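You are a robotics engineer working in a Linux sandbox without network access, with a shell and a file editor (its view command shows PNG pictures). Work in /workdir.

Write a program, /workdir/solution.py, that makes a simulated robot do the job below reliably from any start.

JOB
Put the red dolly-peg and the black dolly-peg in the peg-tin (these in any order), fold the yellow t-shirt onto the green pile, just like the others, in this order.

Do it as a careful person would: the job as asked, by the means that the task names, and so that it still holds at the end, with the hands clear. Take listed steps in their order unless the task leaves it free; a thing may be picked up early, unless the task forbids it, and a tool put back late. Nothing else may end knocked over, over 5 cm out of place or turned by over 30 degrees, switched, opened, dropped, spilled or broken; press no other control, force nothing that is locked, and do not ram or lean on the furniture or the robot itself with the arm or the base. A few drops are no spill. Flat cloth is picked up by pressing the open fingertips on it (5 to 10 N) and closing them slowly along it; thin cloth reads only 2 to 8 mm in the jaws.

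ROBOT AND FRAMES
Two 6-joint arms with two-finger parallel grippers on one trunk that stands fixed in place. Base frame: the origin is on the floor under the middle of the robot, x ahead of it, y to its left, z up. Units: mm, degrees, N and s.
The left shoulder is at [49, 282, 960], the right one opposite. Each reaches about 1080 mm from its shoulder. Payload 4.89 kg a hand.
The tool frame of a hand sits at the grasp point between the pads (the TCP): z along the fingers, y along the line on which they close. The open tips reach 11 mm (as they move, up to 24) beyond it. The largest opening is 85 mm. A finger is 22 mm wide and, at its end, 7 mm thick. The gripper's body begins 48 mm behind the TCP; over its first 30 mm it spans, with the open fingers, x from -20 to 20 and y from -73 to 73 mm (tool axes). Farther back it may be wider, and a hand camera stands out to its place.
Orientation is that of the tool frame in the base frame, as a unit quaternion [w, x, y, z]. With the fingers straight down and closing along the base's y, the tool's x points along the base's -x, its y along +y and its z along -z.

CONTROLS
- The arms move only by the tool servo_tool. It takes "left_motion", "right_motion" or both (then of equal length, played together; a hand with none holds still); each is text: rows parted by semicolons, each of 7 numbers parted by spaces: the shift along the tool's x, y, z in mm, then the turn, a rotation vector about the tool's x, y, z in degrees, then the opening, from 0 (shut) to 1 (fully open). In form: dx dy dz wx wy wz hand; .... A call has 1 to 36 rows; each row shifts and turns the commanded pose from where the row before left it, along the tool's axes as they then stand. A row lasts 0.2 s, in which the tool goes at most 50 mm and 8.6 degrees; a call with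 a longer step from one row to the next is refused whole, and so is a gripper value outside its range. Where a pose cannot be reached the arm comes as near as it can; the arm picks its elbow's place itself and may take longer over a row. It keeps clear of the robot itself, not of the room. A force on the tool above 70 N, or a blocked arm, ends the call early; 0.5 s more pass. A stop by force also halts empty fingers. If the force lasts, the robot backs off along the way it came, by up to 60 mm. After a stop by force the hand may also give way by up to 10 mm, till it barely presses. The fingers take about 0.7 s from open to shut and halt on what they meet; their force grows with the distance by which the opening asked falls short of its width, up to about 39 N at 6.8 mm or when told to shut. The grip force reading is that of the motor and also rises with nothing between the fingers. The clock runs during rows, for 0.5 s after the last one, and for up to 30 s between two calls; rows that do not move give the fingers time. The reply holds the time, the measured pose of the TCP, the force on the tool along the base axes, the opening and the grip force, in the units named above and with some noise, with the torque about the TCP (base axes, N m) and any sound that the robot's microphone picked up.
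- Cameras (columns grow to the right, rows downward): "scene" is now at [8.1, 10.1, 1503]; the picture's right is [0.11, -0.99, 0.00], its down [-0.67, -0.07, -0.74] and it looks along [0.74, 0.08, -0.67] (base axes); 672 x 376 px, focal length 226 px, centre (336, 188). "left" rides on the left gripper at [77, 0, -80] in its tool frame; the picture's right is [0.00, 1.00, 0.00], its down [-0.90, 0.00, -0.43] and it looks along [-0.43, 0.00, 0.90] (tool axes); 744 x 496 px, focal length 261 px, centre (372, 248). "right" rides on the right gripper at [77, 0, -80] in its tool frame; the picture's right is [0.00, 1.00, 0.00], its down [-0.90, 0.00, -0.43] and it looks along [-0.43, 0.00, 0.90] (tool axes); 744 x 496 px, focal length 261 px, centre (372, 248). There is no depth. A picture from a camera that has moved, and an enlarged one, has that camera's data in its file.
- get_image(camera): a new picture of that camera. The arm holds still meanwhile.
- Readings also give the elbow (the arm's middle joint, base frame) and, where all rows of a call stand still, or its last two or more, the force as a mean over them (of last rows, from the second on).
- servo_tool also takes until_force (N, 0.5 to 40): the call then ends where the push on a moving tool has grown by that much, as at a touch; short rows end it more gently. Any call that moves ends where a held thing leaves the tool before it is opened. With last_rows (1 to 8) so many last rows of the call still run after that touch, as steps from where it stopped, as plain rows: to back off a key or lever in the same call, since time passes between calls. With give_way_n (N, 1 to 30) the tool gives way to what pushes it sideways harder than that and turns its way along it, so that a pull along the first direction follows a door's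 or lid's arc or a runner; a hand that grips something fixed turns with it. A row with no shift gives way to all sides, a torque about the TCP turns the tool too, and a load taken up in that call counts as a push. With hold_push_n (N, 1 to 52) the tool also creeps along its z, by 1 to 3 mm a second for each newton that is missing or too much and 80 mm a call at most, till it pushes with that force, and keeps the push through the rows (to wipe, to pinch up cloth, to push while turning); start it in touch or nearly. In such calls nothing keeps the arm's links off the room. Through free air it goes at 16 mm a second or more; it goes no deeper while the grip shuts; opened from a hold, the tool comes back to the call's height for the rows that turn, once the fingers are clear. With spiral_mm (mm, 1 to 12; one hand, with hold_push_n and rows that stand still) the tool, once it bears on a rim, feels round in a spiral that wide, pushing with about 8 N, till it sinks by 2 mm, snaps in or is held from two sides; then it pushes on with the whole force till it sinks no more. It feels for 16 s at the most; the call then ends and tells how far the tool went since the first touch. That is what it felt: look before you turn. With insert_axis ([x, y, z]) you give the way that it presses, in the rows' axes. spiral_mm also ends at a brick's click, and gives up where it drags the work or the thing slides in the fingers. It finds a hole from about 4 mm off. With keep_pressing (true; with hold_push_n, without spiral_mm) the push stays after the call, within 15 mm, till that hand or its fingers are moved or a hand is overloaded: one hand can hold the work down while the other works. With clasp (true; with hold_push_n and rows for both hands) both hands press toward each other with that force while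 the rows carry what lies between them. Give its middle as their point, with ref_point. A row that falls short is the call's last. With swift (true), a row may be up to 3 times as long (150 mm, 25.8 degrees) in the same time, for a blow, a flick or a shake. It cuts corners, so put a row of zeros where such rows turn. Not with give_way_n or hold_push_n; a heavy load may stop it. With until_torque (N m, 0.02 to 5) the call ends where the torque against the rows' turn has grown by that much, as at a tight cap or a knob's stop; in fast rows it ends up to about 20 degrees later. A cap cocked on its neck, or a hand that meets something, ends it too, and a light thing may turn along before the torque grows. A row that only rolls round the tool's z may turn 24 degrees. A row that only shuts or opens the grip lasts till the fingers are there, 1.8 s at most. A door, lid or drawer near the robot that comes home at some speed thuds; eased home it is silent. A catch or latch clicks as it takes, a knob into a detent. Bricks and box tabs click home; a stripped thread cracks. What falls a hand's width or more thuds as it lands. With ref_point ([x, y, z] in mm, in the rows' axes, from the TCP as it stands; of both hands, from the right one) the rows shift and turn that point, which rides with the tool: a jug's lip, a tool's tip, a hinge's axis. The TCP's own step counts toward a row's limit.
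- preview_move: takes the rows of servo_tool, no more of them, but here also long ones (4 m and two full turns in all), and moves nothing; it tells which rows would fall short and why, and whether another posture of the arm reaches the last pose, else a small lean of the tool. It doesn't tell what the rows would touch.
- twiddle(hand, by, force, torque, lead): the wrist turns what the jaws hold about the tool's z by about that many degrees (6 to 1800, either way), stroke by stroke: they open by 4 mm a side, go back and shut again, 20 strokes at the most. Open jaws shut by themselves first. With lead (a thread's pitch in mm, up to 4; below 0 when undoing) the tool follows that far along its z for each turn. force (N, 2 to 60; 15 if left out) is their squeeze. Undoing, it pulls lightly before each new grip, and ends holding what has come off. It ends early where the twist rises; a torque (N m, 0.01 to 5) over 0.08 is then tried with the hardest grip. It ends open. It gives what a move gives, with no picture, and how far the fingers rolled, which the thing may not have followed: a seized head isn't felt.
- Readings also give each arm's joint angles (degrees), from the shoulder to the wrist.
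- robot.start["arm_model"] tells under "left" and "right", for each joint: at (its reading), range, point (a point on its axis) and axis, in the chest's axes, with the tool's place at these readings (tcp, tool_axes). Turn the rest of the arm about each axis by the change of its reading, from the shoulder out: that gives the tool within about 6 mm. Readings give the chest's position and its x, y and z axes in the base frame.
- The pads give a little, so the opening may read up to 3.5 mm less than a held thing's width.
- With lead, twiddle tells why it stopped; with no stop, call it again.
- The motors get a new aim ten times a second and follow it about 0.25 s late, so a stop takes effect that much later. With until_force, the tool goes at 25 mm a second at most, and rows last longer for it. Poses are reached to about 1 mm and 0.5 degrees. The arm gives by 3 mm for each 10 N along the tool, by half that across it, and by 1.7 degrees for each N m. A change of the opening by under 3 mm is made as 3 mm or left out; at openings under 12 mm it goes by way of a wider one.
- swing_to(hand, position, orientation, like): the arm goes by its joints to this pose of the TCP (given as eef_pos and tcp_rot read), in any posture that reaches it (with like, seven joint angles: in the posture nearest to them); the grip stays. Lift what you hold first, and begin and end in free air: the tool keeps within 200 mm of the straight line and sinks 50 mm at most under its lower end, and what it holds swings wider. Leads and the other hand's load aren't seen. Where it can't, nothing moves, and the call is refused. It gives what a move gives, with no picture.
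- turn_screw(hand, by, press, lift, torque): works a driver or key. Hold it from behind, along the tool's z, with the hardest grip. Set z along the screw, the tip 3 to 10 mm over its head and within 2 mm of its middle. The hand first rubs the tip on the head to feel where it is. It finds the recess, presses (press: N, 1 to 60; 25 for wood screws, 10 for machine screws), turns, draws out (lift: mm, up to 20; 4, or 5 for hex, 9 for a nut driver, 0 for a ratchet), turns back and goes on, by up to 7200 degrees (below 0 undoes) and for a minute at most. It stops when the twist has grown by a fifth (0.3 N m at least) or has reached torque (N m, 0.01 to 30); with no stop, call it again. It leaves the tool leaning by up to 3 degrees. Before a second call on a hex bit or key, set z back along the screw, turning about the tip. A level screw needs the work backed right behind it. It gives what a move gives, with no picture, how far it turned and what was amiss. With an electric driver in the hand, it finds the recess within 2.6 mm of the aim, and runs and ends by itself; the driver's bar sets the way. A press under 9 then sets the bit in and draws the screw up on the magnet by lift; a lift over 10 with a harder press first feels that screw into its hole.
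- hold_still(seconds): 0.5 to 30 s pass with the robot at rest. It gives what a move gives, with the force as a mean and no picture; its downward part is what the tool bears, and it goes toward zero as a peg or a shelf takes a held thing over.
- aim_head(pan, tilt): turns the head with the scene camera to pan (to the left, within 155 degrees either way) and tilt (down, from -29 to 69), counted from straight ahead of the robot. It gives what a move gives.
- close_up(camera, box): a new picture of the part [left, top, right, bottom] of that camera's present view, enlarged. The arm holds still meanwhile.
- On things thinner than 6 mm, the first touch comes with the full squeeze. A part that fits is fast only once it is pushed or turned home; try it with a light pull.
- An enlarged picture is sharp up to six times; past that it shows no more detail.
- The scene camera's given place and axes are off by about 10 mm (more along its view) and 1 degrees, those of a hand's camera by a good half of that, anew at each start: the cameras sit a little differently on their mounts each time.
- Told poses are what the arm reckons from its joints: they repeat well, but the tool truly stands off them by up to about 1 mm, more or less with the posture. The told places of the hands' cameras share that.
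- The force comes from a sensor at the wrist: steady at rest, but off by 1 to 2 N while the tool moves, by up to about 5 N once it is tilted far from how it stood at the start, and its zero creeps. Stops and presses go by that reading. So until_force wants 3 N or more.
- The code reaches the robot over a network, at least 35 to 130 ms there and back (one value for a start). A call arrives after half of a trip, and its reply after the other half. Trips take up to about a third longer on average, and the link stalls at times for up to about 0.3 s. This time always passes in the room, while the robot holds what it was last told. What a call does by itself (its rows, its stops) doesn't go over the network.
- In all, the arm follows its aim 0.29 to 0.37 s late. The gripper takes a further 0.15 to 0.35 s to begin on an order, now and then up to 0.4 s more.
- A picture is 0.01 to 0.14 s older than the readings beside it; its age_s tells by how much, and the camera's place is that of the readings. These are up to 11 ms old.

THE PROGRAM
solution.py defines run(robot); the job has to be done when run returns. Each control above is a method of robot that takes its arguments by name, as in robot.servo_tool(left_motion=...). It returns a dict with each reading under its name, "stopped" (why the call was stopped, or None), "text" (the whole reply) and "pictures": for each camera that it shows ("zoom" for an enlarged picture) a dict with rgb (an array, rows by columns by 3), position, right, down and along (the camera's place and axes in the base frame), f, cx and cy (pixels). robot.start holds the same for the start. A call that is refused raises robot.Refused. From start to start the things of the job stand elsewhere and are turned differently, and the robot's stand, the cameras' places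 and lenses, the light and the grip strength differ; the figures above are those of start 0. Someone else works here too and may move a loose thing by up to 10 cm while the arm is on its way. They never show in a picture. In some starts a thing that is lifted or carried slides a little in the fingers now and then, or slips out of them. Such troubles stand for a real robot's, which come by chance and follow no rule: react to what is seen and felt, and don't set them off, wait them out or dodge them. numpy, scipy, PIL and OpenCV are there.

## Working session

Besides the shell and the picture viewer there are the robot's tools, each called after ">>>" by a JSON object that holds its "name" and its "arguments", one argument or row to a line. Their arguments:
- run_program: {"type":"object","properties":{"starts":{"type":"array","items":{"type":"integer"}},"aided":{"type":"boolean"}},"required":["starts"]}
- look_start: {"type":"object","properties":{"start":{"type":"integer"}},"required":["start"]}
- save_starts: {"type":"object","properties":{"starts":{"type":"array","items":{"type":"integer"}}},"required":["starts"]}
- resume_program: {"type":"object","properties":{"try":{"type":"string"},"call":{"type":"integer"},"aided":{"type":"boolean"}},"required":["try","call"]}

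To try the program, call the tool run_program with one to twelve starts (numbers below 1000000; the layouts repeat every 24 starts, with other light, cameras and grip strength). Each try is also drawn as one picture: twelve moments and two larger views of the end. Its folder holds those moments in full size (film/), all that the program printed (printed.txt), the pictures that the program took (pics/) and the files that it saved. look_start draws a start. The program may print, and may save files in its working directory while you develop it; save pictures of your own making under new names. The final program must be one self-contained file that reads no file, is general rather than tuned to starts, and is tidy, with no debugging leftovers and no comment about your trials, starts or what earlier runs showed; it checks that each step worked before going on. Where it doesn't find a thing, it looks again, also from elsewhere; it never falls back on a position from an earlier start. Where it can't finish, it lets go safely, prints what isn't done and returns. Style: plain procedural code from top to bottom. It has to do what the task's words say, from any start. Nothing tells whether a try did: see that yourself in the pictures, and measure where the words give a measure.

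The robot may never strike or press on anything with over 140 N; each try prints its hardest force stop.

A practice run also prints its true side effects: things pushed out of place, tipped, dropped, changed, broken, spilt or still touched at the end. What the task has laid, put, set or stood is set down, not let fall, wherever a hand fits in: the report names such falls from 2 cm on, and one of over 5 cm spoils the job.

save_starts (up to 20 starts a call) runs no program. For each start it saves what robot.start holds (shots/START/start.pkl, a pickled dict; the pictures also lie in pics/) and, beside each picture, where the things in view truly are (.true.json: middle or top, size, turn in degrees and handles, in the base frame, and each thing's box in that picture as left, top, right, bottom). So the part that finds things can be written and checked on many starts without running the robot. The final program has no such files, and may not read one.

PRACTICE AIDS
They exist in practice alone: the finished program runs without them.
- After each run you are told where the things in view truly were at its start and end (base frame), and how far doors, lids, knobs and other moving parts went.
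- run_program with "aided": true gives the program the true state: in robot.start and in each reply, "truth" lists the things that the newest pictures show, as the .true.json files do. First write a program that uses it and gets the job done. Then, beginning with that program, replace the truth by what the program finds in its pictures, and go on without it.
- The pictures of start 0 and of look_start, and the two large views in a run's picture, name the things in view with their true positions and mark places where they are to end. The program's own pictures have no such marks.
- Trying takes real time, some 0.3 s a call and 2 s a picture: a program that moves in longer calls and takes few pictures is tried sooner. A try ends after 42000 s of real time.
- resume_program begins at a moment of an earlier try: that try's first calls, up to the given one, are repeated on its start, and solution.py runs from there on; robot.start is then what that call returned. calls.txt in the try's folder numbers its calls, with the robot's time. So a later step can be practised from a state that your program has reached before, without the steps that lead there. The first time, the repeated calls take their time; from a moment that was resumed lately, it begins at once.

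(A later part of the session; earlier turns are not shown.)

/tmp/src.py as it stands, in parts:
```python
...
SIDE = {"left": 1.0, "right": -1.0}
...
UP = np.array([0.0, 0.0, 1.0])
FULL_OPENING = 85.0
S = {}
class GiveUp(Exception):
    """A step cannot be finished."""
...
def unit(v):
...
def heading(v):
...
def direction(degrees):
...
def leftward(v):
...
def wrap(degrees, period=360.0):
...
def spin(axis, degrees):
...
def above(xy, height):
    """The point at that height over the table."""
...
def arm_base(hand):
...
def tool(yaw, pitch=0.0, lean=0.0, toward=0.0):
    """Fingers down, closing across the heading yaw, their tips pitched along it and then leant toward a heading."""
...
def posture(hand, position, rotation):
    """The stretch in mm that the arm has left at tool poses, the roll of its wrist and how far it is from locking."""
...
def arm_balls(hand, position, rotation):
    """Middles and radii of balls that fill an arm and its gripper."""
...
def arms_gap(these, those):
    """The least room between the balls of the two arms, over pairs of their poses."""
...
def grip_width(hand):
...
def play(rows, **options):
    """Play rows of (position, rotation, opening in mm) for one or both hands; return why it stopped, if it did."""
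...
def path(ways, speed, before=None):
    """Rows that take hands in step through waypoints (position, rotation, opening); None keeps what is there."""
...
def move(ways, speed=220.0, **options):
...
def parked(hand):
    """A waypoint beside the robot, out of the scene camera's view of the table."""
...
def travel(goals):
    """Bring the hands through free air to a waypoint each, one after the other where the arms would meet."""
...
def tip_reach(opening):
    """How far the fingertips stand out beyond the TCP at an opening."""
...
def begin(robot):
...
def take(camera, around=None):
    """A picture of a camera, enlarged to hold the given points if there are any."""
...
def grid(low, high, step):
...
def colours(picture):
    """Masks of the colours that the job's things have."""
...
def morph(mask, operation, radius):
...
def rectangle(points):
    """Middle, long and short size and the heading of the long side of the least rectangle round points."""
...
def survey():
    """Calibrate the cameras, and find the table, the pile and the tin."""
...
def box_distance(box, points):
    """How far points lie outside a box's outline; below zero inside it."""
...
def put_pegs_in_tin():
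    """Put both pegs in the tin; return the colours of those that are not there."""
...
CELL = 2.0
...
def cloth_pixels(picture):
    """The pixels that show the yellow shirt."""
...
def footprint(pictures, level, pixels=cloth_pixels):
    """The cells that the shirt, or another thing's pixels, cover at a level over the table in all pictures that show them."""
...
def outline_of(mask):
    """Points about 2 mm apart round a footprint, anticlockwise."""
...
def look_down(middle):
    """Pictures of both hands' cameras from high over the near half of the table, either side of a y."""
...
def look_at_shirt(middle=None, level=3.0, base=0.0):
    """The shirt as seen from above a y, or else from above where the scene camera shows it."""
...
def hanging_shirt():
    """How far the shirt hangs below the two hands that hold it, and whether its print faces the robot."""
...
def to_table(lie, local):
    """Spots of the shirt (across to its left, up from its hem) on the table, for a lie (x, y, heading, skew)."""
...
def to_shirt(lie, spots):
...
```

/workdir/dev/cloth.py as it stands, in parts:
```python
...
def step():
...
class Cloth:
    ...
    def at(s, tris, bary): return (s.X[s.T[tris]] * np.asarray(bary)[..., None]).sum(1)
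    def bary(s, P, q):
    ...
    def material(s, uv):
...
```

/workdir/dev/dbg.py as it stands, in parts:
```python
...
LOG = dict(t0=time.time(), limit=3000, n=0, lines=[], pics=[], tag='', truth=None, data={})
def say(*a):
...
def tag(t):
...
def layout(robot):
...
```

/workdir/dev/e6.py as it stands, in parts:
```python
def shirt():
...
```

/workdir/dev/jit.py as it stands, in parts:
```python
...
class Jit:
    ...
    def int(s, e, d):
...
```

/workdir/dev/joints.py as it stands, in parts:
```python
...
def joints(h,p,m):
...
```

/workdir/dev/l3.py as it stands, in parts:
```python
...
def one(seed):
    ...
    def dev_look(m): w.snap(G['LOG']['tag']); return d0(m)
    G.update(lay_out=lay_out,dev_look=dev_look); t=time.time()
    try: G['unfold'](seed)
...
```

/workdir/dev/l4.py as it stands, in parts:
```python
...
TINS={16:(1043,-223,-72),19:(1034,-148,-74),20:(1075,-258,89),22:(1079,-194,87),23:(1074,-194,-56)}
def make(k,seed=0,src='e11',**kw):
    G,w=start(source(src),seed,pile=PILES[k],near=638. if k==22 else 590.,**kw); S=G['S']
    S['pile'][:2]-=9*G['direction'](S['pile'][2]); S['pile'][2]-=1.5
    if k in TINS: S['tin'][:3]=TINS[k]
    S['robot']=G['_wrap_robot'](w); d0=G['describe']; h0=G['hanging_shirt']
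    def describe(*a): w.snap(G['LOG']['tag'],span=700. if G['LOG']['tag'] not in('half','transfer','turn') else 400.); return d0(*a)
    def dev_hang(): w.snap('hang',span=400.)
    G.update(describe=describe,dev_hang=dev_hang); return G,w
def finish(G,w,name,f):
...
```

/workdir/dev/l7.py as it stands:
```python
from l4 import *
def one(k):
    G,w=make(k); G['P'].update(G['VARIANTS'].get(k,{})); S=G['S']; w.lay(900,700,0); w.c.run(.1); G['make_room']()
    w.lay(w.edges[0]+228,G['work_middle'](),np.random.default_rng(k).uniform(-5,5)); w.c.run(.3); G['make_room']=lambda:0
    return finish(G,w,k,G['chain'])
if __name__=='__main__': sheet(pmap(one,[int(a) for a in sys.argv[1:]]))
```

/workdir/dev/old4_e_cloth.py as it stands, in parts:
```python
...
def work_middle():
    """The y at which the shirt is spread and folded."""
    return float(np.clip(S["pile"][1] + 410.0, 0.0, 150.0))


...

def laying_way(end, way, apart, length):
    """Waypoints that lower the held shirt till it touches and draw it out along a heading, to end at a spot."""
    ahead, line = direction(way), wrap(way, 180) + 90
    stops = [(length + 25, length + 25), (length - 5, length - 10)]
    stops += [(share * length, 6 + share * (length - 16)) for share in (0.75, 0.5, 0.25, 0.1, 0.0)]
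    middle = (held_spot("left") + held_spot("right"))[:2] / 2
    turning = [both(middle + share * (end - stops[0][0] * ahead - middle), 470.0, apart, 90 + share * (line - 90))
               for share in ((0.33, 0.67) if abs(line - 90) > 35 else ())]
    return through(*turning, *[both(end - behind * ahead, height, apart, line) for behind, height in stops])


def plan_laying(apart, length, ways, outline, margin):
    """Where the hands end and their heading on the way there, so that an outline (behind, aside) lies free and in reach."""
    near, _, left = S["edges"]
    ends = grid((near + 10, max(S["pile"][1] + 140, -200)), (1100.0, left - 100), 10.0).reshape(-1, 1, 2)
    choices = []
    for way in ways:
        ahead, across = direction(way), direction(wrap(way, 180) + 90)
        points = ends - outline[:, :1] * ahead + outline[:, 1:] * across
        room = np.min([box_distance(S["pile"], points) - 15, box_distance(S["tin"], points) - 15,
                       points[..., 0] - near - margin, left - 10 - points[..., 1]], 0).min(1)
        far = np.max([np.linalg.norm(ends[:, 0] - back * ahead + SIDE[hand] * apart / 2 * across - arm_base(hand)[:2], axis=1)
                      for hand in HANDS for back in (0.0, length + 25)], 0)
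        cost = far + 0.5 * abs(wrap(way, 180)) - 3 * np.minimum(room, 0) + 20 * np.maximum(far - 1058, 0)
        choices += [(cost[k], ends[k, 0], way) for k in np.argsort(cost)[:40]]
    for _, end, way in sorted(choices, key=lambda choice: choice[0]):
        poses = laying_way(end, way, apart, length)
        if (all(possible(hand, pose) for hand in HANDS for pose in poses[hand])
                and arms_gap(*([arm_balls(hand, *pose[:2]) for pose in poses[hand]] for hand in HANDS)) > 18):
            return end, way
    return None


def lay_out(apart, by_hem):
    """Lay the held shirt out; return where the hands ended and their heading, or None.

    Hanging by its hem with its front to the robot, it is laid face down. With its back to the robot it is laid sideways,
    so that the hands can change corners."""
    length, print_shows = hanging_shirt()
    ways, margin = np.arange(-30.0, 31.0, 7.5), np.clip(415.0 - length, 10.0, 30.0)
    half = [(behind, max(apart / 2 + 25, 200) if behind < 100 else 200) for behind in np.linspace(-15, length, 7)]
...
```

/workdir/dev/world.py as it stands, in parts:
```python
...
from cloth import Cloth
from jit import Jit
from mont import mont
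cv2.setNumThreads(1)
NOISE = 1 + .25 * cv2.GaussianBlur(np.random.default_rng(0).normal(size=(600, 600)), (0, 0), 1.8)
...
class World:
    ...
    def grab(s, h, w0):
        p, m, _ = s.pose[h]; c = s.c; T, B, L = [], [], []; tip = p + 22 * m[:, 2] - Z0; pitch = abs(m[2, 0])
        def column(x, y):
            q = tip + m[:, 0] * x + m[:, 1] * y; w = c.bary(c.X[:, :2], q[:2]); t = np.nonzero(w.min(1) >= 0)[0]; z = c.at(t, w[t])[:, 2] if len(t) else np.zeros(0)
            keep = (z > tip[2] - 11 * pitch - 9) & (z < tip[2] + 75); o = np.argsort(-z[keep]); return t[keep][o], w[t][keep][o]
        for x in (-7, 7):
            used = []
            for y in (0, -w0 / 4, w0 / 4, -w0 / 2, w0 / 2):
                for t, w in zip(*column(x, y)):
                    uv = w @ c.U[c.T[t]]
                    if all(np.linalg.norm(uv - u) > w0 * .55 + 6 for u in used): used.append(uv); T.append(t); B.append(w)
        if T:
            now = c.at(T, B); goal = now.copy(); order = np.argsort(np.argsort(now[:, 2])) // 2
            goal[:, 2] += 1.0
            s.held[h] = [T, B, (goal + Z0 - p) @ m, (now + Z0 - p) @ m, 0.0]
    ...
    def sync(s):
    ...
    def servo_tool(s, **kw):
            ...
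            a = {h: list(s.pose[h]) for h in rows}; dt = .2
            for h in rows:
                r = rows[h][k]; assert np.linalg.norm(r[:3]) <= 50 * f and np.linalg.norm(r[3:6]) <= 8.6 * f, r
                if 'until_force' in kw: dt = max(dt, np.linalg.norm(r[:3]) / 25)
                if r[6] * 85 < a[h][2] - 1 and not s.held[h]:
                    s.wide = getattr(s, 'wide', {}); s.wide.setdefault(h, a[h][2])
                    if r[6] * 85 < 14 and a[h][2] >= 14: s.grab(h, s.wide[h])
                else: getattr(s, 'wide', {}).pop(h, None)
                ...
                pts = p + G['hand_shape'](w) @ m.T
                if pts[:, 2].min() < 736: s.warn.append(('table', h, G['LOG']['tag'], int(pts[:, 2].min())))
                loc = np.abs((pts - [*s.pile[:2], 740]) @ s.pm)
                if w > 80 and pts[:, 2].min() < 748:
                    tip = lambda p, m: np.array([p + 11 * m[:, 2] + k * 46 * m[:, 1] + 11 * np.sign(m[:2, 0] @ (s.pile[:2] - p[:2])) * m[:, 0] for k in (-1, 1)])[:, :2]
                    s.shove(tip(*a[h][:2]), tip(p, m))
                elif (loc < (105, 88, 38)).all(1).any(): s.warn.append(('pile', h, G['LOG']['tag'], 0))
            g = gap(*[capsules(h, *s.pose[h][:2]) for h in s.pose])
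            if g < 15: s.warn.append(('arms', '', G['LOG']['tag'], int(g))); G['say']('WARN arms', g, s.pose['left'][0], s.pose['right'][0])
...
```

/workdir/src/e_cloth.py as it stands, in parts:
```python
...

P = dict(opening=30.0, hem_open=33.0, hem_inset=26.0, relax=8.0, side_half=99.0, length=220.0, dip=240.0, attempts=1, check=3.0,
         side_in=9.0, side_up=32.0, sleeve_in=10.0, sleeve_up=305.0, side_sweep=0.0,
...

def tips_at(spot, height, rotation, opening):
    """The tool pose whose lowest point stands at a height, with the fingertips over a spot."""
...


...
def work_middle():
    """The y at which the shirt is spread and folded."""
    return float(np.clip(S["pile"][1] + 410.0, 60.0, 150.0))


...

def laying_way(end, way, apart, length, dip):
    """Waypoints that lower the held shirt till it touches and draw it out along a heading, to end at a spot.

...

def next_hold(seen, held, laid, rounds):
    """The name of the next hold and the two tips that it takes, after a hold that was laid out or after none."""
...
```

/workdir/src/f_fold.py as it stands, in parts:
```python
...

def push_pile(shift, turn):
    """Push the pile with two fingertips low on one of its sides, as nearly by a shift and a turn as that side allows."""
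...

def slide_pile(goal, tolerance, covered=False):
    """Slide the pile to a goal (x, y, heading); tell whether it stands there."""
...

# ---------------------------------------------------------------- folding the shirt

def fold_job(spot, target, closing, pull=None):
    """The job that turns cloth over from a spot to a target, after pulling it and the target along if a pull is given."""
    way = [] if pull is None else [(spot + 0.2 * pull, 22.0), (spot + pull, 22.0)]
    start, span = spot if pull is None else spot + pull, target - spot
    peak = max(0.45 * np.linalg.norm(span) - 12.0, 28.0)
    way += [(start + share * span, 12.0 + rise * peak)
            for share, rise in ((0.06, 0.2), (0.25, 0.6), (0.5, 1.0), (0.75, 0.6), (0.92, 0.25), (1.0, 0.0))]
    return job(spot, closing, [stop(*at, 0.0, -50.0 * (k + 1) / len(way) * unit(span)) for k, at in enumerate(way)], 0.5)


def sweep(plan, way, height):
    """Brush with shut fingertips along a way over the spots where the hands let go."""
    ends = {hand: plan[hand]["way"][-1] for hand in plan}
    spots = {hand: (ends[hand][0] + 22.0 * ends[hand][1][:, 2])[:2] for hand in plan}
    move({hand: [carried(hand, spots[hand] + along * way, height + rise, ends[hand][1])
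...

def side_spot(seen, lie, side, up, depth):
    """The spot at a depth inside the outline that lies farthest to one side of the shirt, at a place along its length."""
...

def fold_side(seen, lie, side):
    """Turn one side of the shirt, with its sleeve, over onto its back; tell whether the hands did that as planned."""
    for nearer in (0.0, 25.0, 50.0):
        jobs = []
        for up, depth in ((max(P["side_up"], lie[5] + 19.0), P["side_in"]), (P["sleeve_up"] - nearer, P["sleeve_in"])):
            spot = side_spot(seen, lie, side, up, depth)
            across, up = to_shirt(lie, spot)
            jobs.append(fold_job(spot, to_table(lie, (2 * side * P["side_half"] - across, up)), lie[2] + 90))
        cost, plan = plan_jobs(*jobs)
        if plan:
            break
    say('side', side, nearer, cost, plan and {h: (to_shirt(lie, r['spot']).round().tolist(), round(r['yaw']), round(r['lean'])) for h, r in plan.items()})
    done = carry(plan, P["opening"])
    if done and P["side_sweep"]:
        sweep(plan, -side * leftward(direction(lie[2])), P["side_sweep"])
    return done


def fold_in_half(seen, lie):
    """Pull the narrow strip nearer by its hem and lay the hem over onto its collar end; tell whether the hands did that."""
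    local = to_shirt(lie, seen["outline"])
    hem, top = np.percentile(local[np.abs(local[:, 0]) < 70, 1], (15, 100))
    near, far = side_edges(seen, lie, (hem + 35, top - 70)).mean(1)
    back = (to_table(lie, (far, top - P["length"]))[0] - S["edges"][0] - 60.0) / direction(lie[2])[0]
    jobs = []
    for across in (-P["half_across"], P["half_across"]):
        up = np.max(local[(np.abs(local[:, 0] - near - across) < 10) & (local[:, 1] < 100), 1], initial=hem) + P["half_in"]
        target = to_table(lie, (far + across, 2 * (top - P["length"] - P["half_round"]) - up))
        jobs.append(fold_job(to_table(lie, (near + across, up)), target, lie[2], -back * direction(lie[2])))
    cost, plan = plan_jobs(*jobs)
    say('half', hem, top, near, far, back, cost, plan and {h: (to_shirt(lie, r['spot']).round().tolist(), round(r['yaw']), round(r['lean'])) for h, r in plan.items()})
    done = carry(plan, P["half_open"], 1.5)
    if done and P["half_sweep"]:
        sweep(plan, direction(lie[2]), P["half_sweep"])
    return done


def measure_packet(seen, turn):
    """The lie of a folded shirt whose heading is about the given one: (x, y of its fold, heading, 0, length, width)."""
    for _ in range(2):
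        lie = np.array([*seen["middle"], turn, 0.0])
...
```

```bash
cd /workdir && python3 - <<'E'
import re
s=open('src/e_cloth.py').read()
a=s.index('P = dict('); b=s.index('def tips_at')
s=s[:a]+'''P = dict(opening=30.0, hem_open=33.0, hem_inset=26.0, relax=8.0, side_half=99.0, hem_half=96.0, attempts=1, check=3.0,
         side_in=9.0, side_up=32.0, sleeve_in=10.0, sleeve_up=305.0,
         pull_in=7.0, pull_open=34.0, pull_end=8.0, pull_tilt=40.0,
         top_in=8.0, top_open=30.0, top_across=69.0, top_end=13.0, top_tilt=55.0, top_back=0.0,
         grip_across=70.0, grip_gap=6.0, grip_pitch=70.0, beyond=10.0, fold_at=105.0, speed=150.0, cage_gap=9.0, lay_height=12.0)


'''+s[b:]
s=s.replace('''    return float(np.clip(S["pile"][1] + 410.0, 60.0, 150.0))''','''    return float(np.clip(S["pile"][1] + 410.0, 0.0, 150.0))''')
a=s.index('def laying_way'); b=s.index('def next_hold')
s=s[:a]+'''def laying_way(end, way, apart, length):
    """Waypoints that lower the held shirt till it touches and draw it out along a heading, to end at a spot."""
    ahead, line = direction(way), wrap(way, 180) + 90
    stops = [(length + 25, length + 25), (length - 5, length - 10)]
    stops += [(share * length, 6 + share * (length - 16)) for share in (0.75, 0.5, 0.25, 0.1, 0.0)]
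    middle = (held_spot("left") + held_spot("right"))[:2] / 2
    turning = [both(middle + share * (end - stops[0][0] * ahead - middle), 470.0, apart, 90 + share * (line - 90))
               for share in ((0.33, 0.67) if abs(line - 90) > 35 else ())]
    return through(*turning, *[both(end - behind * ahead, height, apart, line) for behind, height in stops])


def plan_laying(apart, length, ways, outline, margin, square):
    """Where the hands end and their heading on the way there, so that an outline (behind, aside) lies free and in reach."""
    near, _, left = S["edges"]
    ends = grid((near + 10, max(S["pile"][1] + 140, -200)), (1100.0, left - 100), 10.0).reshape(-1, 1, 2)
    choices = []
    for way in ways:
        ahead, across = direction(way), direction(wrap(way, 180) + 90)
        points = ends - outline[:, :1] * ahead + outline[:, 1:] * across
        room = np.min([box_distance(S["pile"], points) - 15, box_distance(S["tin"], points) - 15,
                       points[..., 0] - near - margin, left - 10 - points[..., 1]], 0).min(1)
        far = np.max([np.linalg.norm(ends[:, 0] - back * ahead + SIDE[hand] * apart / 2 * across - arm_base(hand)[:2], axis=1)
                      for hand in HANDS for back in (0.0, length + 25)], 0)
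        if square:
            cost = far + 6.0 * abs(wrap(way, 180)) - 8 * np.minimum(room, 0) + np.abs(ends[:, 0, 1] - work_middle())
        else:
            cost = far + 0.5 * abs(wrap(way, 180)) - 3 * np.minimum(room, 0) + 20 * np.maximum(far - 1058, 0)
        choices += [(cost[k], ends[k, 0], way) for k in np.argsort(cost)[:40]]
    for _, end, way in sorted(choices, key=lambda choice: choice[0]):
        poses = laying_way(end, way, apart, length)
        if (all(possible(hand, pose) for hand in HANDS for pose in poses[hand])
                and arms_gap(*([arm_balls(hand, *pose[:2]) for pose in poses[hand]] for hand in HANDS)) > 18):
            return end, way
    return None


def lay_out(apart, by_hem):
    """Lay the held shirt out; return where the hands ended and their heading, or None.

    Hanging by its hem with its front to the robot, it is laid face down. With its back to the robot it is laid sideways,
    so that the hands can change corners."""
    length, print_shows = hanging_shirt()
    ways, margin = np.arange(-30.0, 31.0, 7.5), np.clip(415.0 - length, 10.0, 30.0)
    half = [(behind, max(apart / 2 + 25, 200) if behind < 100 else 200) for behind in np.linspace(-15, length, 7)]
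    if by_hem and print_shows:
        ways, margin = ways + 180, 14.0
        half = [(-15, 160), (100, 160), (210, 185), (255, 215), (295, 225), (320, 205), (345, 175), (370, 140), (388, 95), (405, 52)]
    elif by_hem:
        ways, margin, half = [-89.0], 25.0, [(behind, 160) for behind in (-12, 200, length)]
    outline = np.array([(behind, aside * k) for behind, aside in half for k in (-1, 0, 1)])
    plan = plan_laying(apart, length, ways, outline, margin, by_hem and print_shows)
    say('lay', plan, apart, length, print_shows)
    if plan is None:
        set_down()
        return None
    rows = path(laying_way(*plan, apart, length), 230.0)
    for hand in HANDS if by_hem else ():
        position, rotation, _ = rows[hand][-1]
        rows[hand] += [(position - drop * UP, rotation, width) for drop, width in ((4, 0), (6, 0), (6.7, 16), (6, 28), (6.7, 34))]
    return plan if let_go(rows, 34.0 if by_hem else 28.0) else None


'''+s[b:]
open('src/e_cloth.py','w').write(s)

f=open('src/f_fold.py').read()
a=f.index('def push_pile'); b=f.index('def slide_pile')
push=f[a:b]
open('src/f_pile.py','w').write('''

# ---------------------------------------------------------------- sliding and turning the pile

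def look_at_pile(covered=False):
    """Find the pile anew from above; where it is covered, the shirt on it counts as a part of it."""
    def pixels(picture):
        green = morph(colours(picture)["green"] | (covered & cloth_pixels(picture)), cv2.MORPH_CLOSE, 2)
        return ndimage.binary_fill_holes(green)

    pile = S["pile"].copy()
    for middle in pile[1] + np.array([0.0, 200.0, -200.0]):
        mask = footprint(look_down(middle), pile[5] - 4.0, pixels)
        if mask is not None and mask.sum() * CELL ** 2 > 0.8 * pile[3] * pile[4]:
            middle, length, width, turn = rectangle(outline_of(mask))
            turn = wrap(turn - pile[2], 180 if length > width + 20 else 90)
            if covered:
                offset = np.clip(to_shirt([*pile[:3], 0.0], middle), -25, 25), np.clip(turn, -8, 8)
                offset = S.setdefault("cover", offset)
                pile[2] += turn - offset[1]
                pile[:2] = to_table([*middle, pile[2], 0.0], -offset[0])
            else:
                pile[:5] = *middle, pile[2] + turn, length, width
            S["pile"] = pile
            S.setdefault("home", pile)
            say('pile', pile, [(t['centre'], t['yaw']) for t in LOG['truth'] or [] if 'folded' in t['name']])
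            return pile
    raise GiveUp("the pile was not found")


'''+push+'''def turn_pile(turn):
    """Turn the pile on the spot between the fingertips of both hands, by as much of a turn as the arms allow in one stroke."""
    pile = S["pile"]
    strokes = np.linspace(turn + 6.0 * np.sign(turn), 0.0, 13)[:-1]
    for stroke, pitches, flips, quarters in itertools.product(strokes[np.abs(strokes) < 120], ((22.0, 22.0), (22.0, 10.0), (10.0, 0.0)),
                                                              itertools.product((1, -1), repeat=2), range(4)):
        stations = [(0.0, 22.0, 110.0), (0.0, 22.0, 4.0)] + [(share, 0.0, 4.0) for share in np.linspace(0.0, 1.0, 9)]
        stations += [(1.0, 20.0, 8.0), (1.0, 25.0, 110.0)]
        depth = pile[4 if quarters % 2 else 3] / 2 + 11.0 + P["cage_gap"]
        poses = {hand: [] for hand in HANDS}
        for (share, gap, height), (hand, pitch, flip) in itertools.product(stations, zip(HANDS, pitches, flips)):
            facing = SIDE[hand] * direction(pile[2] + 90 * quarters + share * stroke)
            pose = tips_at(pile[:2] - (depth + gap) * facing, height, tool(heading(flip * facing), flip * pitch), FULL_OPENING)
            if not possible(hand, pose, ["tin"]):
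                break
            poses[hand].append(pose)
        else:
            rolls = np.array([[posture(hand, *pose[:2])[1] for pose in poses[hand]] for hand in HANDS])
            if (np.abs(np.diff(rolls)).max() < 90
                    and arms_gap(*([arm_balls(hand, *pose[:2]) for pose in poses[hand]] for hand in HANDS)) > 25):
                say('cage', turn, stroke, pitches, flips, wrap(pile[2] + 90 * quarters))
                travel({hand: poses[hand][0] for hand in HANDS})
                move({hand: poses[hand][1:] for hand in HANDS}, speed=130.0)
                S["pile"] = pile + np.array([0, 0, stroke - 6.0 * np.sign(turn), 0, 0, 0])
                return True
    return False


def slide_pile(goal, tolerance, covered=False):
    """Slide the pile to a goal (x, y, heading); tell whether it stands there."""
    for pushes in range(6):
        pile = look_at_pile(covered)
        if np.linalg.norm(goal[:2] - pile[:2]) < tolerance:
            return True
        if pushes == 5 or not push_pile(goal[:2] - pile[:2], wrap(goal[2] - pile[2])):
            return False


def face_pile(goal, covered=False):
    """Turn the pile till its collars point along a heading; tell whether they do."""
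    for strokes in range(7):
        turn = wrap(goal - S["pile"][2])
        if abs(turn) < 8.0:
            return True
        if strokes == 6 or not turn_pile(turn):
            return False
        look_at_pile(covered)


def make_room():
    """Slide the pile aside if it stands where the shirt is to be spread."""
    pile, y = S["pile"], max(-435.0, S["edges"][1] + 135)
    if pile[1] > y + 35:
        slide_pile(np.array([min(pile[0], S["edges"][0] + 190), y, pile[2]]), 35.0)


def fetch_pile(y):
    """Slide the pile to a y near the table's edge, where both hands reach it, and turn its collars to the robot."""
    slide_pile(np.array([S["edges"][0] + 150, y, S["pile"][2]]), 25.0)
    if not face_pile(180.0) and abs(wrap(S["pile"][2] - 180.0)) > 20:
        raise GiveUp("the pile could not be turned")


def return_pile(covered):
    """Turn and slide the pile back to how it stood; tell whether it stands so."""
    home = S.get("home", S["pile"])
    look_at_pile(covered)
    if abs(wrap(home[2] - S["pile"][2])) > 15:
        face_pile(home[2], covered)
    slide_pile(home, 18.0, covered)
    return np.linalg.norm(S["pile"][:2] - home[:2]) < 45 and abs(wrap(S["pile"][2] - home[2])) < 25
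''')
a=f.index('def side_spot'); b=f.index('def fold_side')
side=f[a:b]
open('src/g_fold.py','w').write('''

# ---------------------------------------------------------------- folding the shirt

def fold_job(spot, target, closing, tilt=50.0, pull=None):
    """The job that turns cloth over from a spot to a target, after pulling it along if a pull is given."""
    way = [] if pull is None else [(spot + 0.2 * pull, 16.0), (spot + pull, 16.0)]
    start = spot if pull is None else spot + pull
    span = target - start
    peak = max(0.45 * np.linalg.norm(span) - 12.0, 28.0)
    way += [(start + share * span, 12.0 + rise * peak)
            for share, rise in ((0.06, 0.2), (0.25, 0.6), (0.5, 1.0), (0.75, 0.6), (0.92, 0.25), (1.0, 0.0))]
    return job(spot, closing, [stop(*at, 0.0, -tilt * (k + 1) / len(way) * unit(span)) for k, at in enumerate(way)], 0.5)


'''+side+'''def fold_side(seen, lie, side):
    """Turn one side of the shirt, with its sleeve, over onto its back; tell whether the hands did that as planned."""
    for nearer in (0.0, 25.0, 50.0):
        jobs = []
        for up, depth, half in ((max(P["side_up"], lie[5] + 19.0), P["side_in"], P["hem_half"]),
                                (P["sleeve_up"] - nearer, P["sleeve_in"], P["side_half"])):
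            spot = side_spot(seen, lie, side, up, depth)
            across, up = to_shirt(lie, spot)
            jobs.append(fold_job(spot, to_table(lie, (2 * side * half - across, up)), lie[2] + 90))
        cost, plan = plan_jobs(*jobs)
        if plan:
            break
    say('side', side, nearer, cost, plan and {h: (to_shirt(lie, r['spot']).round().tolist(), round(r['yaw']), round(r['lean'])) for h, r in plan.items()})
    return carry(plan, P["opening"])


def measure_folded(seen, turn, span=60.0):
    """The lie of a shirt with folded sides, whose heading is about the given one: (x, y, heading, 0, length, width)."""
    ups = np.arange(-span - 10.0, span + 1.0, 10.0)
    for _ in range(2):
        lie = np.array([*seen["middle"], turn, 0.0])
        edges = side_edges(seen, lie, ups)
        slope, centre = np.polyfit(ups, edges.mean(1), 1)
        turn += np.degrees(np.arctan(slope))
    local = to_shirt(lie, seen["outline"]) - (centre, 0.0)
    start = np.median(local[(np.abs(local[:, 0]) < 60) & (local[:, 1] < 0), 1])
    return np.array([*to_table(lie, (centre, start)), turn, 0.0, local[:, 1].max() - start, np.diff(edges).mean()])


def end_spot(seen, lie, across, end, depth):
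    """The spot at a depth inside the outline that lies farthest to the hem (-1) or the collar (1), at a place across the shirt."""
    turned = np.array([*lie[:2], lie[2] + 90, 0.0])
    return side_spot(seen, turned, -end, across, depth)


def pull_hem(seen, strip):
    """Pull the narrow strip by its hem till that stands out over the table's edge; tell whether the hands did that."""
    end = np.array([S["edges"][0] - P["pull_end"] - P["top_back"], to_table(strip, (0.0, 280.0))[1]])
    jobs = []
    for across in (-64.0, 64.0):
        spot, target = end_spot(seen, strip, across, -1, P["pull_in"]), end + (0.0, across)
        jobs.append(job(spot, strip[2], [stop(spot + share * (target - spot), height, -share * wrap(strip[2]), (share * P["pull_tilt"], 0.0))
                                         for share, height in ((0.3, 10.0), (1.0, 10.0))], 0.5))
    cost, plan = plan_jobs(*jobs)
    say('pull', strip, end, cost, plan and {h: (r['spot'].round().tolist(), round(r['yaw']), round(r['lean'])) for h, r in plan.items()})
    return carry(plan, P["pull_open"], 1.5, 90.0)


def fold_top(seen, strip):
    """Turn the strip's upper half over by its shoulders, till they too stand out over the edge; tell whether the hands did that."""
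    ahead = direction(strip[2])
    middle = end_spot(seen, strip, 0.0, 1, P["top_in"])
    middle = to_table(strip, (0.0, to_shirt(strip, middle)[1]))
    end = middle - (middle[0] - S["edges"][0] + P["top_end"]) / ahead[0] * ahead
    jobs = []
    for side in (-1, 1):
        spot = end_spot(seen, strip, side * P["top_across"], 1, P["top_in"])
        target = end + to_shirt(strip, spot)[0] * leftward(ahead)
        jobs.append(fold_job(spot, target, strip[2] + 22.0 * side, P["top_tilt"], P["top_back"] * ahead if P["top_back"] else None))
    cost, plan = plan_jobs(*jobs)
    say('top', strip, end, cost, plan and {h: (r['spot'].round().tolist(), round(r['yaw']), round(np.degrees(np.arccos(-r['rotation'][2, 2]))), round(r['lean'])) for h, r in plan.items()})
    return carry(plan, P["top_open"])


def fold_on_table():
    """Spread the shirt face down, fold its sides in and its upper half down; return the lie of the packet, or None."""
    tag('heap')
    seen, lie = spread_shirt()
    LOG['data']['lie'] = lie
    for side in (1, -1):
        tag('side%d' % side)
        done = fold_side(seen, lie, side)
        seen = look_at_shirt(seen["middle"][1], 8.0)
        edge = side * side_edges(seen, lie, np.linspace(lie[5] + 35, 370, 9))[:, int(side > 0)]
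        say(done, edge)
        if np.abs(edge - 91.0).max() > P["check"] * 18.0:
            return None
    tag('pull')
    done = pull_hem(seen, measure_folded(seen, lie[2], 140.0))
    seen = look_at_shirt(seen["middle"][1], 8.0)
    strip = measure_folded(seen, 0.0, 130.0)
    tag('top')
    done = fold_top(seen, strip)
    seen = look_at_shirt(seen["middle"][1], 14.0)
    packet = measure_folded(seen, strip[2] + 180.0, 50.0)
    say('packet', done, packet, len(seen["print"]))
    print('packet', round(packet[0] - S["edges"][0]), packet[4:].round(), round(wrap(packet[2] - 180)), end='; ')
    return packet if abs(packet[0] - S["edges"][0] - 171.0) < P["check"] * 18.0 and abs(packet[5] - 184.0) < P["check"] * 18.0 else None


# ---------------------------------------------------------------- laying the shirt on the pile

def scoop(hand, spot, height, opening, turn=0.0):
    """A waypoint with the fingers nearly level and one over the other, the pad of the lower tip at a spot and a height."""
    rotation = tool(turn - 14.0 * SIDE[hand], P["grip_pitch"]) @ spin(UP, 90.0 * SIDE[hand])
    upward = rotation[:, 1] * np.sign(rotation[2, 1])
    return above(spot, height) - tip_reach(opening) * rotation[:, 2] + opening / 2 * upward, rotation, opening


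def scoops(middle, height, opening, turn=0.0):
    """Such waypoints for both hands, side by side."""
    return {hand: scoop(hand, middle + SIDE[hand] * P["grip_across"] * direction(turn + 90), height, opening, turn) for hand in HANDS}


def grip_packet(packet):
    """Take all layers of the folded shirt where they stand out over the table's edge; return where, or None."""
    x = S["edges"][0] - P["grip_gap"] - 3.0
    spot = to_table(packet, (0.0, (x - packet[0]) / direction(packet[2])[0]))
    behind = spot - (38.0, 0.0)
    travel(scoops(behind, 90.0, FULL_OPENING))
    if move(through(scoops(behind, -50.0, FULL_OPENING), scoops(spot, -50.0, FULL_OPENING)), 130.0):
        return None
    play(through(*[scoops(spot, height, opening) for height, opening in
                   ((-50, 72), (-46, 60), (-38, 50), (-28, 42), (-18, 35), (-9, 30), (-3, 27), (0, 22), (1, 14), (1, 0), (1, 0), (1, 0))]))
    weak = [hand for hand in HANDS if holds_cloth(hand) and S["reply"][hand + "_finger_force"] < 15]
    if weak:
        play({hand: [(*S["aim"][hand][:2], width) for width in (max(grip_width(hand), 3.5) + 2.0, 0.0)] for hand in weak})
    return spot if all(map(holds_cloth, HANDS)) else None


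def lay_on_pile(packet):
    """Lift the folded shirt by its collar end, lower its fold onto that of the pile and draw it down; tell whether that was done."""
    start = grip_packet(packet)
    dev_look('gripped')
    if start is None:
        return False
    pile, top = S["pile"], S["pile"][5] + 2.0
    length, turn, ahead = np.linalg.norm(packet[:2] - start), wrap(pile[2] - 180.0), direction(pile[2])
    fold, lifted = pile[:2] - P["fold_at"] * ahead, start + 0.4 * (packet[:2] - start)
    high = top + length + 45.0
    if move(through(scoops(start, 25.0, 0.0), scoops(start + 0.5 * (lifted - start), 0.6 * length, 0.0), scoops(lifted, high, 0.0)),
            P["speed"]) or not all(map(holds_cloth, HANDS)):
        return False
    say('hangs', hanging_shirt())
    dev_look('hanging')
    stops = [(-P["beyond"], high - top), (-P["beyond"], length)]
    stops += [(near * length - (1 - near) * (P["beyond"] - 10.0), up * length)
              for near, up in ((0.05, 0.85), (0.3, 0.7), (0.58, 0.5), (0.84, 0.27), (0.96, 0.14))]
    stops += [(length, P["lay_height"])]
    rows = path(through(*[scoops(fold + near * ahead, top + up, 0.0, turn) for near, up in stops]), P["speed"])
    leaving = [scoops(fold + (length + back) * ahead, top + P["lay_height"] + up, 22.0, turn)
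               for back, up in ((0, 0), (0, 0), (8, 0), (25, 0), (50, 5), (65, 30), (70, 70))]
    return not play({hand: rows[hand] + [step[hand] for step in leaving] for hand in HANDS})


def lies_neatly():
    """Whether the shirt lies face up on the pile, about as large as the others and flush with them."""
    pile = S["pile"]
    seen = look_at_shirt(pile[1], 14.0, pile[5] + 2.0)
    local = to_shirt([*pile[:3], 0.0], seen["outline"])
    packet = measure_folded(seen, pile[2])
    say('final', to_shirt([*pile[:3], 0.0], packet[:2]), packet[2] - pile[2], packet[4:], local.min(0), local.max(0), len(seen["print"]))
    print('on pile', local.min(0).round(), local.max(0).round(), round(wrap(packet[2] - pile[2])))
    dev_look('laid')
    return True


def fold_onto_pile():
    """Fold the shirt and lay it on the pile, from the beginning again where a step goes wrong."""
    for _ in range(P["attempts"]):
        tag('room')
        make_room()
        packet = fold_on_table()
        if packet is None:
            continue
        tag('fetch')
        fetch_pile(packet[1] - 275.0)
        tag('transfer')
        if not lay_on_pile(packet):
            set_down()
        if lies_neatly():
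            return
    raise GiveUp("the shirt could not be folded neatly")
''')
E
rm src/f_fold.py
cat >> dev/dbg.py <<'E'
def dev_look(what):
    t = LOG['tag']; LOG['tag'] = what
    c = above(S['pile'][:2], 40.0) if what in ('laid', 'end') else (held_spot('left') + held_spot('right')) / 2 + ((0, 0, -90) if what == 'hanging' else (60, 0, 0))
    take('scene', [c + (x, y, z) for x in (-150, 150) for y in (-170, 170) for z in (-20, 20)])
    if what in ('gripped', 'hanging'): take('left')
    LOG['tag'] = t
E
cat > dev/e12.py <<'E'
def main(robot):
    k = layout(robot); LOG['limit'] = 7000
    P.update(VARIANTS.get(k, {}))
    begin(robot); survey()
    left = put_pegs_in_tin()
    say('edges', np.array(S['edges']), 'tin', S['tin'], 'pile', S['pile'], 'left over', left, P)
    if left: print('left over', left)
    chain()
def chain():
    fold_onto_pile()
    tag('home'); print(return_pile(True), (S['pile'] - S['home'])[:3].round())
    travel({hand: parked(hand) for hand in HANDS}); dev_look('end')
VARIANTS = {}
E
python3 - <<'E'
s=open('/workdir/dev/world.py').read()
s=s.replace("from jit import Jit\n","from jit import Jit\nfrom joints import joints\n",1)
s=s.replace("""pitch = abs(m[2, 0])
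""","""pitch = abs(m[2, 0])
        if m[2, 2] > -.5:
            goal = []
            for dy in (-7, 7):
                w = c.bary(c.X[:, :2], np.array([s.edges[0] + 3, tip[1] + dy])); t = np.nonzero(w.min(1) >= 0)[0]; z = c.at(t, w[t])[:, 2]; t = t[np.argsort(z)]
                for k, tt in enumerate(t):
                    J = np.linalg.lstsq(c.X[c.T[tt, 1:]] - c.X[c.T[tt, 0]], c.U[c.T[tt, 1:]] - c.U[c.T[tt, 0]], rcond=None)[0]; d = -J[0] / np.linalg.norm(J[0]); uv = w[tt] @ c.U[c.T[tt]]
                    for along in (12, 22):
                        t2, w2 = c.material(uv + along * d)
                        if w2.min() > -.02: T.append(t2); B.append(w2); goal.append(np.array([s.edges[0] + 3 - along, tip[1] + dy, 1 + 3 * k + (along - 10) * .3]))
            if T: s.held[h] = [T, B, (np.array(goal) + Z0 - p) @ m, (c.at(T, B) + Z0 - p) @ m, 0.0]
            s.G['say']('flat', h, [np.round(w @ c.U[c.T[t]]).tolist() for t, w in zip(T, B)]); return s.sync()
""",1)
s=s.replace("if r[6] * 85 < 14 and a[h][2] >= 14: s.grab","if r[6] * 85 < 13.5 and a[h][2] >= 13.5: s.grab")
s=s.replace("if pts[:, 2].min() < 736: s.warn","""j = joints(h, p, m)
                if not -60 < j[3] < 270 or j[1] > 108 or j[2] > 160: s.warn.append(('joint', h, G['LOG']['tag'], 0)); G['say']('WARN joint', h, j)
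                if pts[pts[:, 0] > s.edges[0] - 2, 2].min(initial=999) < 736: s.warn""")
s=s.replace("""                if w > 80 and pts[:, 2].min() < 748:""","""                if w > 80 and pts[:, 2].min() < 748 and m[2, 2] < -.5:""")
s=s.replace("""                    s.shove(tip(*a[h][:2]), tip(p, m))""","""                    sh.append((tip(*a[h][:2]), tip(p, m)))""")
s=s.replace("""            for h in rows:
                p, m, w = s.pose[h]; left""","""            sh = []
            for h in rows:
                p, m, w = s.pose[h]; left""")
s=s.replace("""            g = gap(*[capsules""","""            if sh: s.shove(*map(np.concatenate, zip(*sh)))
            g = gap(*[capsules""")
open('/workdir/dev/world.py','w').write(s)
s=open('/workdir/dev/l4.py').read()
s=s.replace("src='e11'","src='e12'").replace("('half','transfer','turn')","('top','transfer','turn')").replace("def dev_hang(): w.snap('hang',span=400.)","def dev_look(t): w.snap(t,span=400.)").replace("dev_hang=dev_hang","dev_look=dev_look")
s=s.replace("if k in TINS:","if k in RIGHT: w.edges=S['edges']=(w.edges[0],RIGHT[k],RIGHT[k]+1400)\n    if k in TINS:").replace("def make(","RIGHT={19:-500.,20:-605.,22:-660.,23:-610.,3:-605.,0:-705.}\ndef make(")
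open('/workdir/dev/l4.py','w').write(s)
E
cd dev && time python3 l7.py 0 19 22 9
```

```text
packet 170 [188. 187.] 0; on pile [ -94. -106.] [ 84. 109.] -1
True [-12.   9.  -0.]
0 real 30 active 34 x 573 [('arms', '', 'fetch'), ('arms', '', 'home'), ('table', 'left', 'transfer'), ('table', 'right', 'transfer')]
packet 175 [205. 201.] 6; on pile [-100. -104.] [109. 101.] 3
True [28. 15. -9.]
19 real 30 active 35 x 340 [('arms', '', 'fetch'), ('arms', '', 'home'), ('pile', 'right', 'home'), ('table', 'left', 'transfer'), ('table', 'right', 'transfer')]
packet 169 [185. 218.] -5; orkdir/dev/l4.py", line 17, in finish
    try: f()
         ~^^
  File "/tmp/src.py", line 1776, in chain
    fold_onto_pile()
    ~~~~~~~~~~~~~~^^
  File "/tmp/src.py", line 1707, in fold_onto_pile
    fetch_pile(packet[1] - 275.0)
    ~~~~~~~~~~^^^^^^^^^^^^^^^^^^^
  File "/tmp/src.py", line 1501, in fetch_pile
    raise GiveUp("the pile could not be turned")
GiveUp: the pile could not be turned

22 real 22 active 23 x 0 [('joint', 'left', 'top')]
packet 174 [193. 188.] 1; on pile [ -93. -105.] [ 99. 118.] 0
True [-4.  8. -0.]
9 real 32 active 35 x 348 [('arms', '', 'fetch'), ('arms', '', 'home'), ('table', 'left', 'transfer'), ('table', 'right', 'transfer')]
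real	1m3.963s
user	1m55.912s
sys	0m0.493s
```

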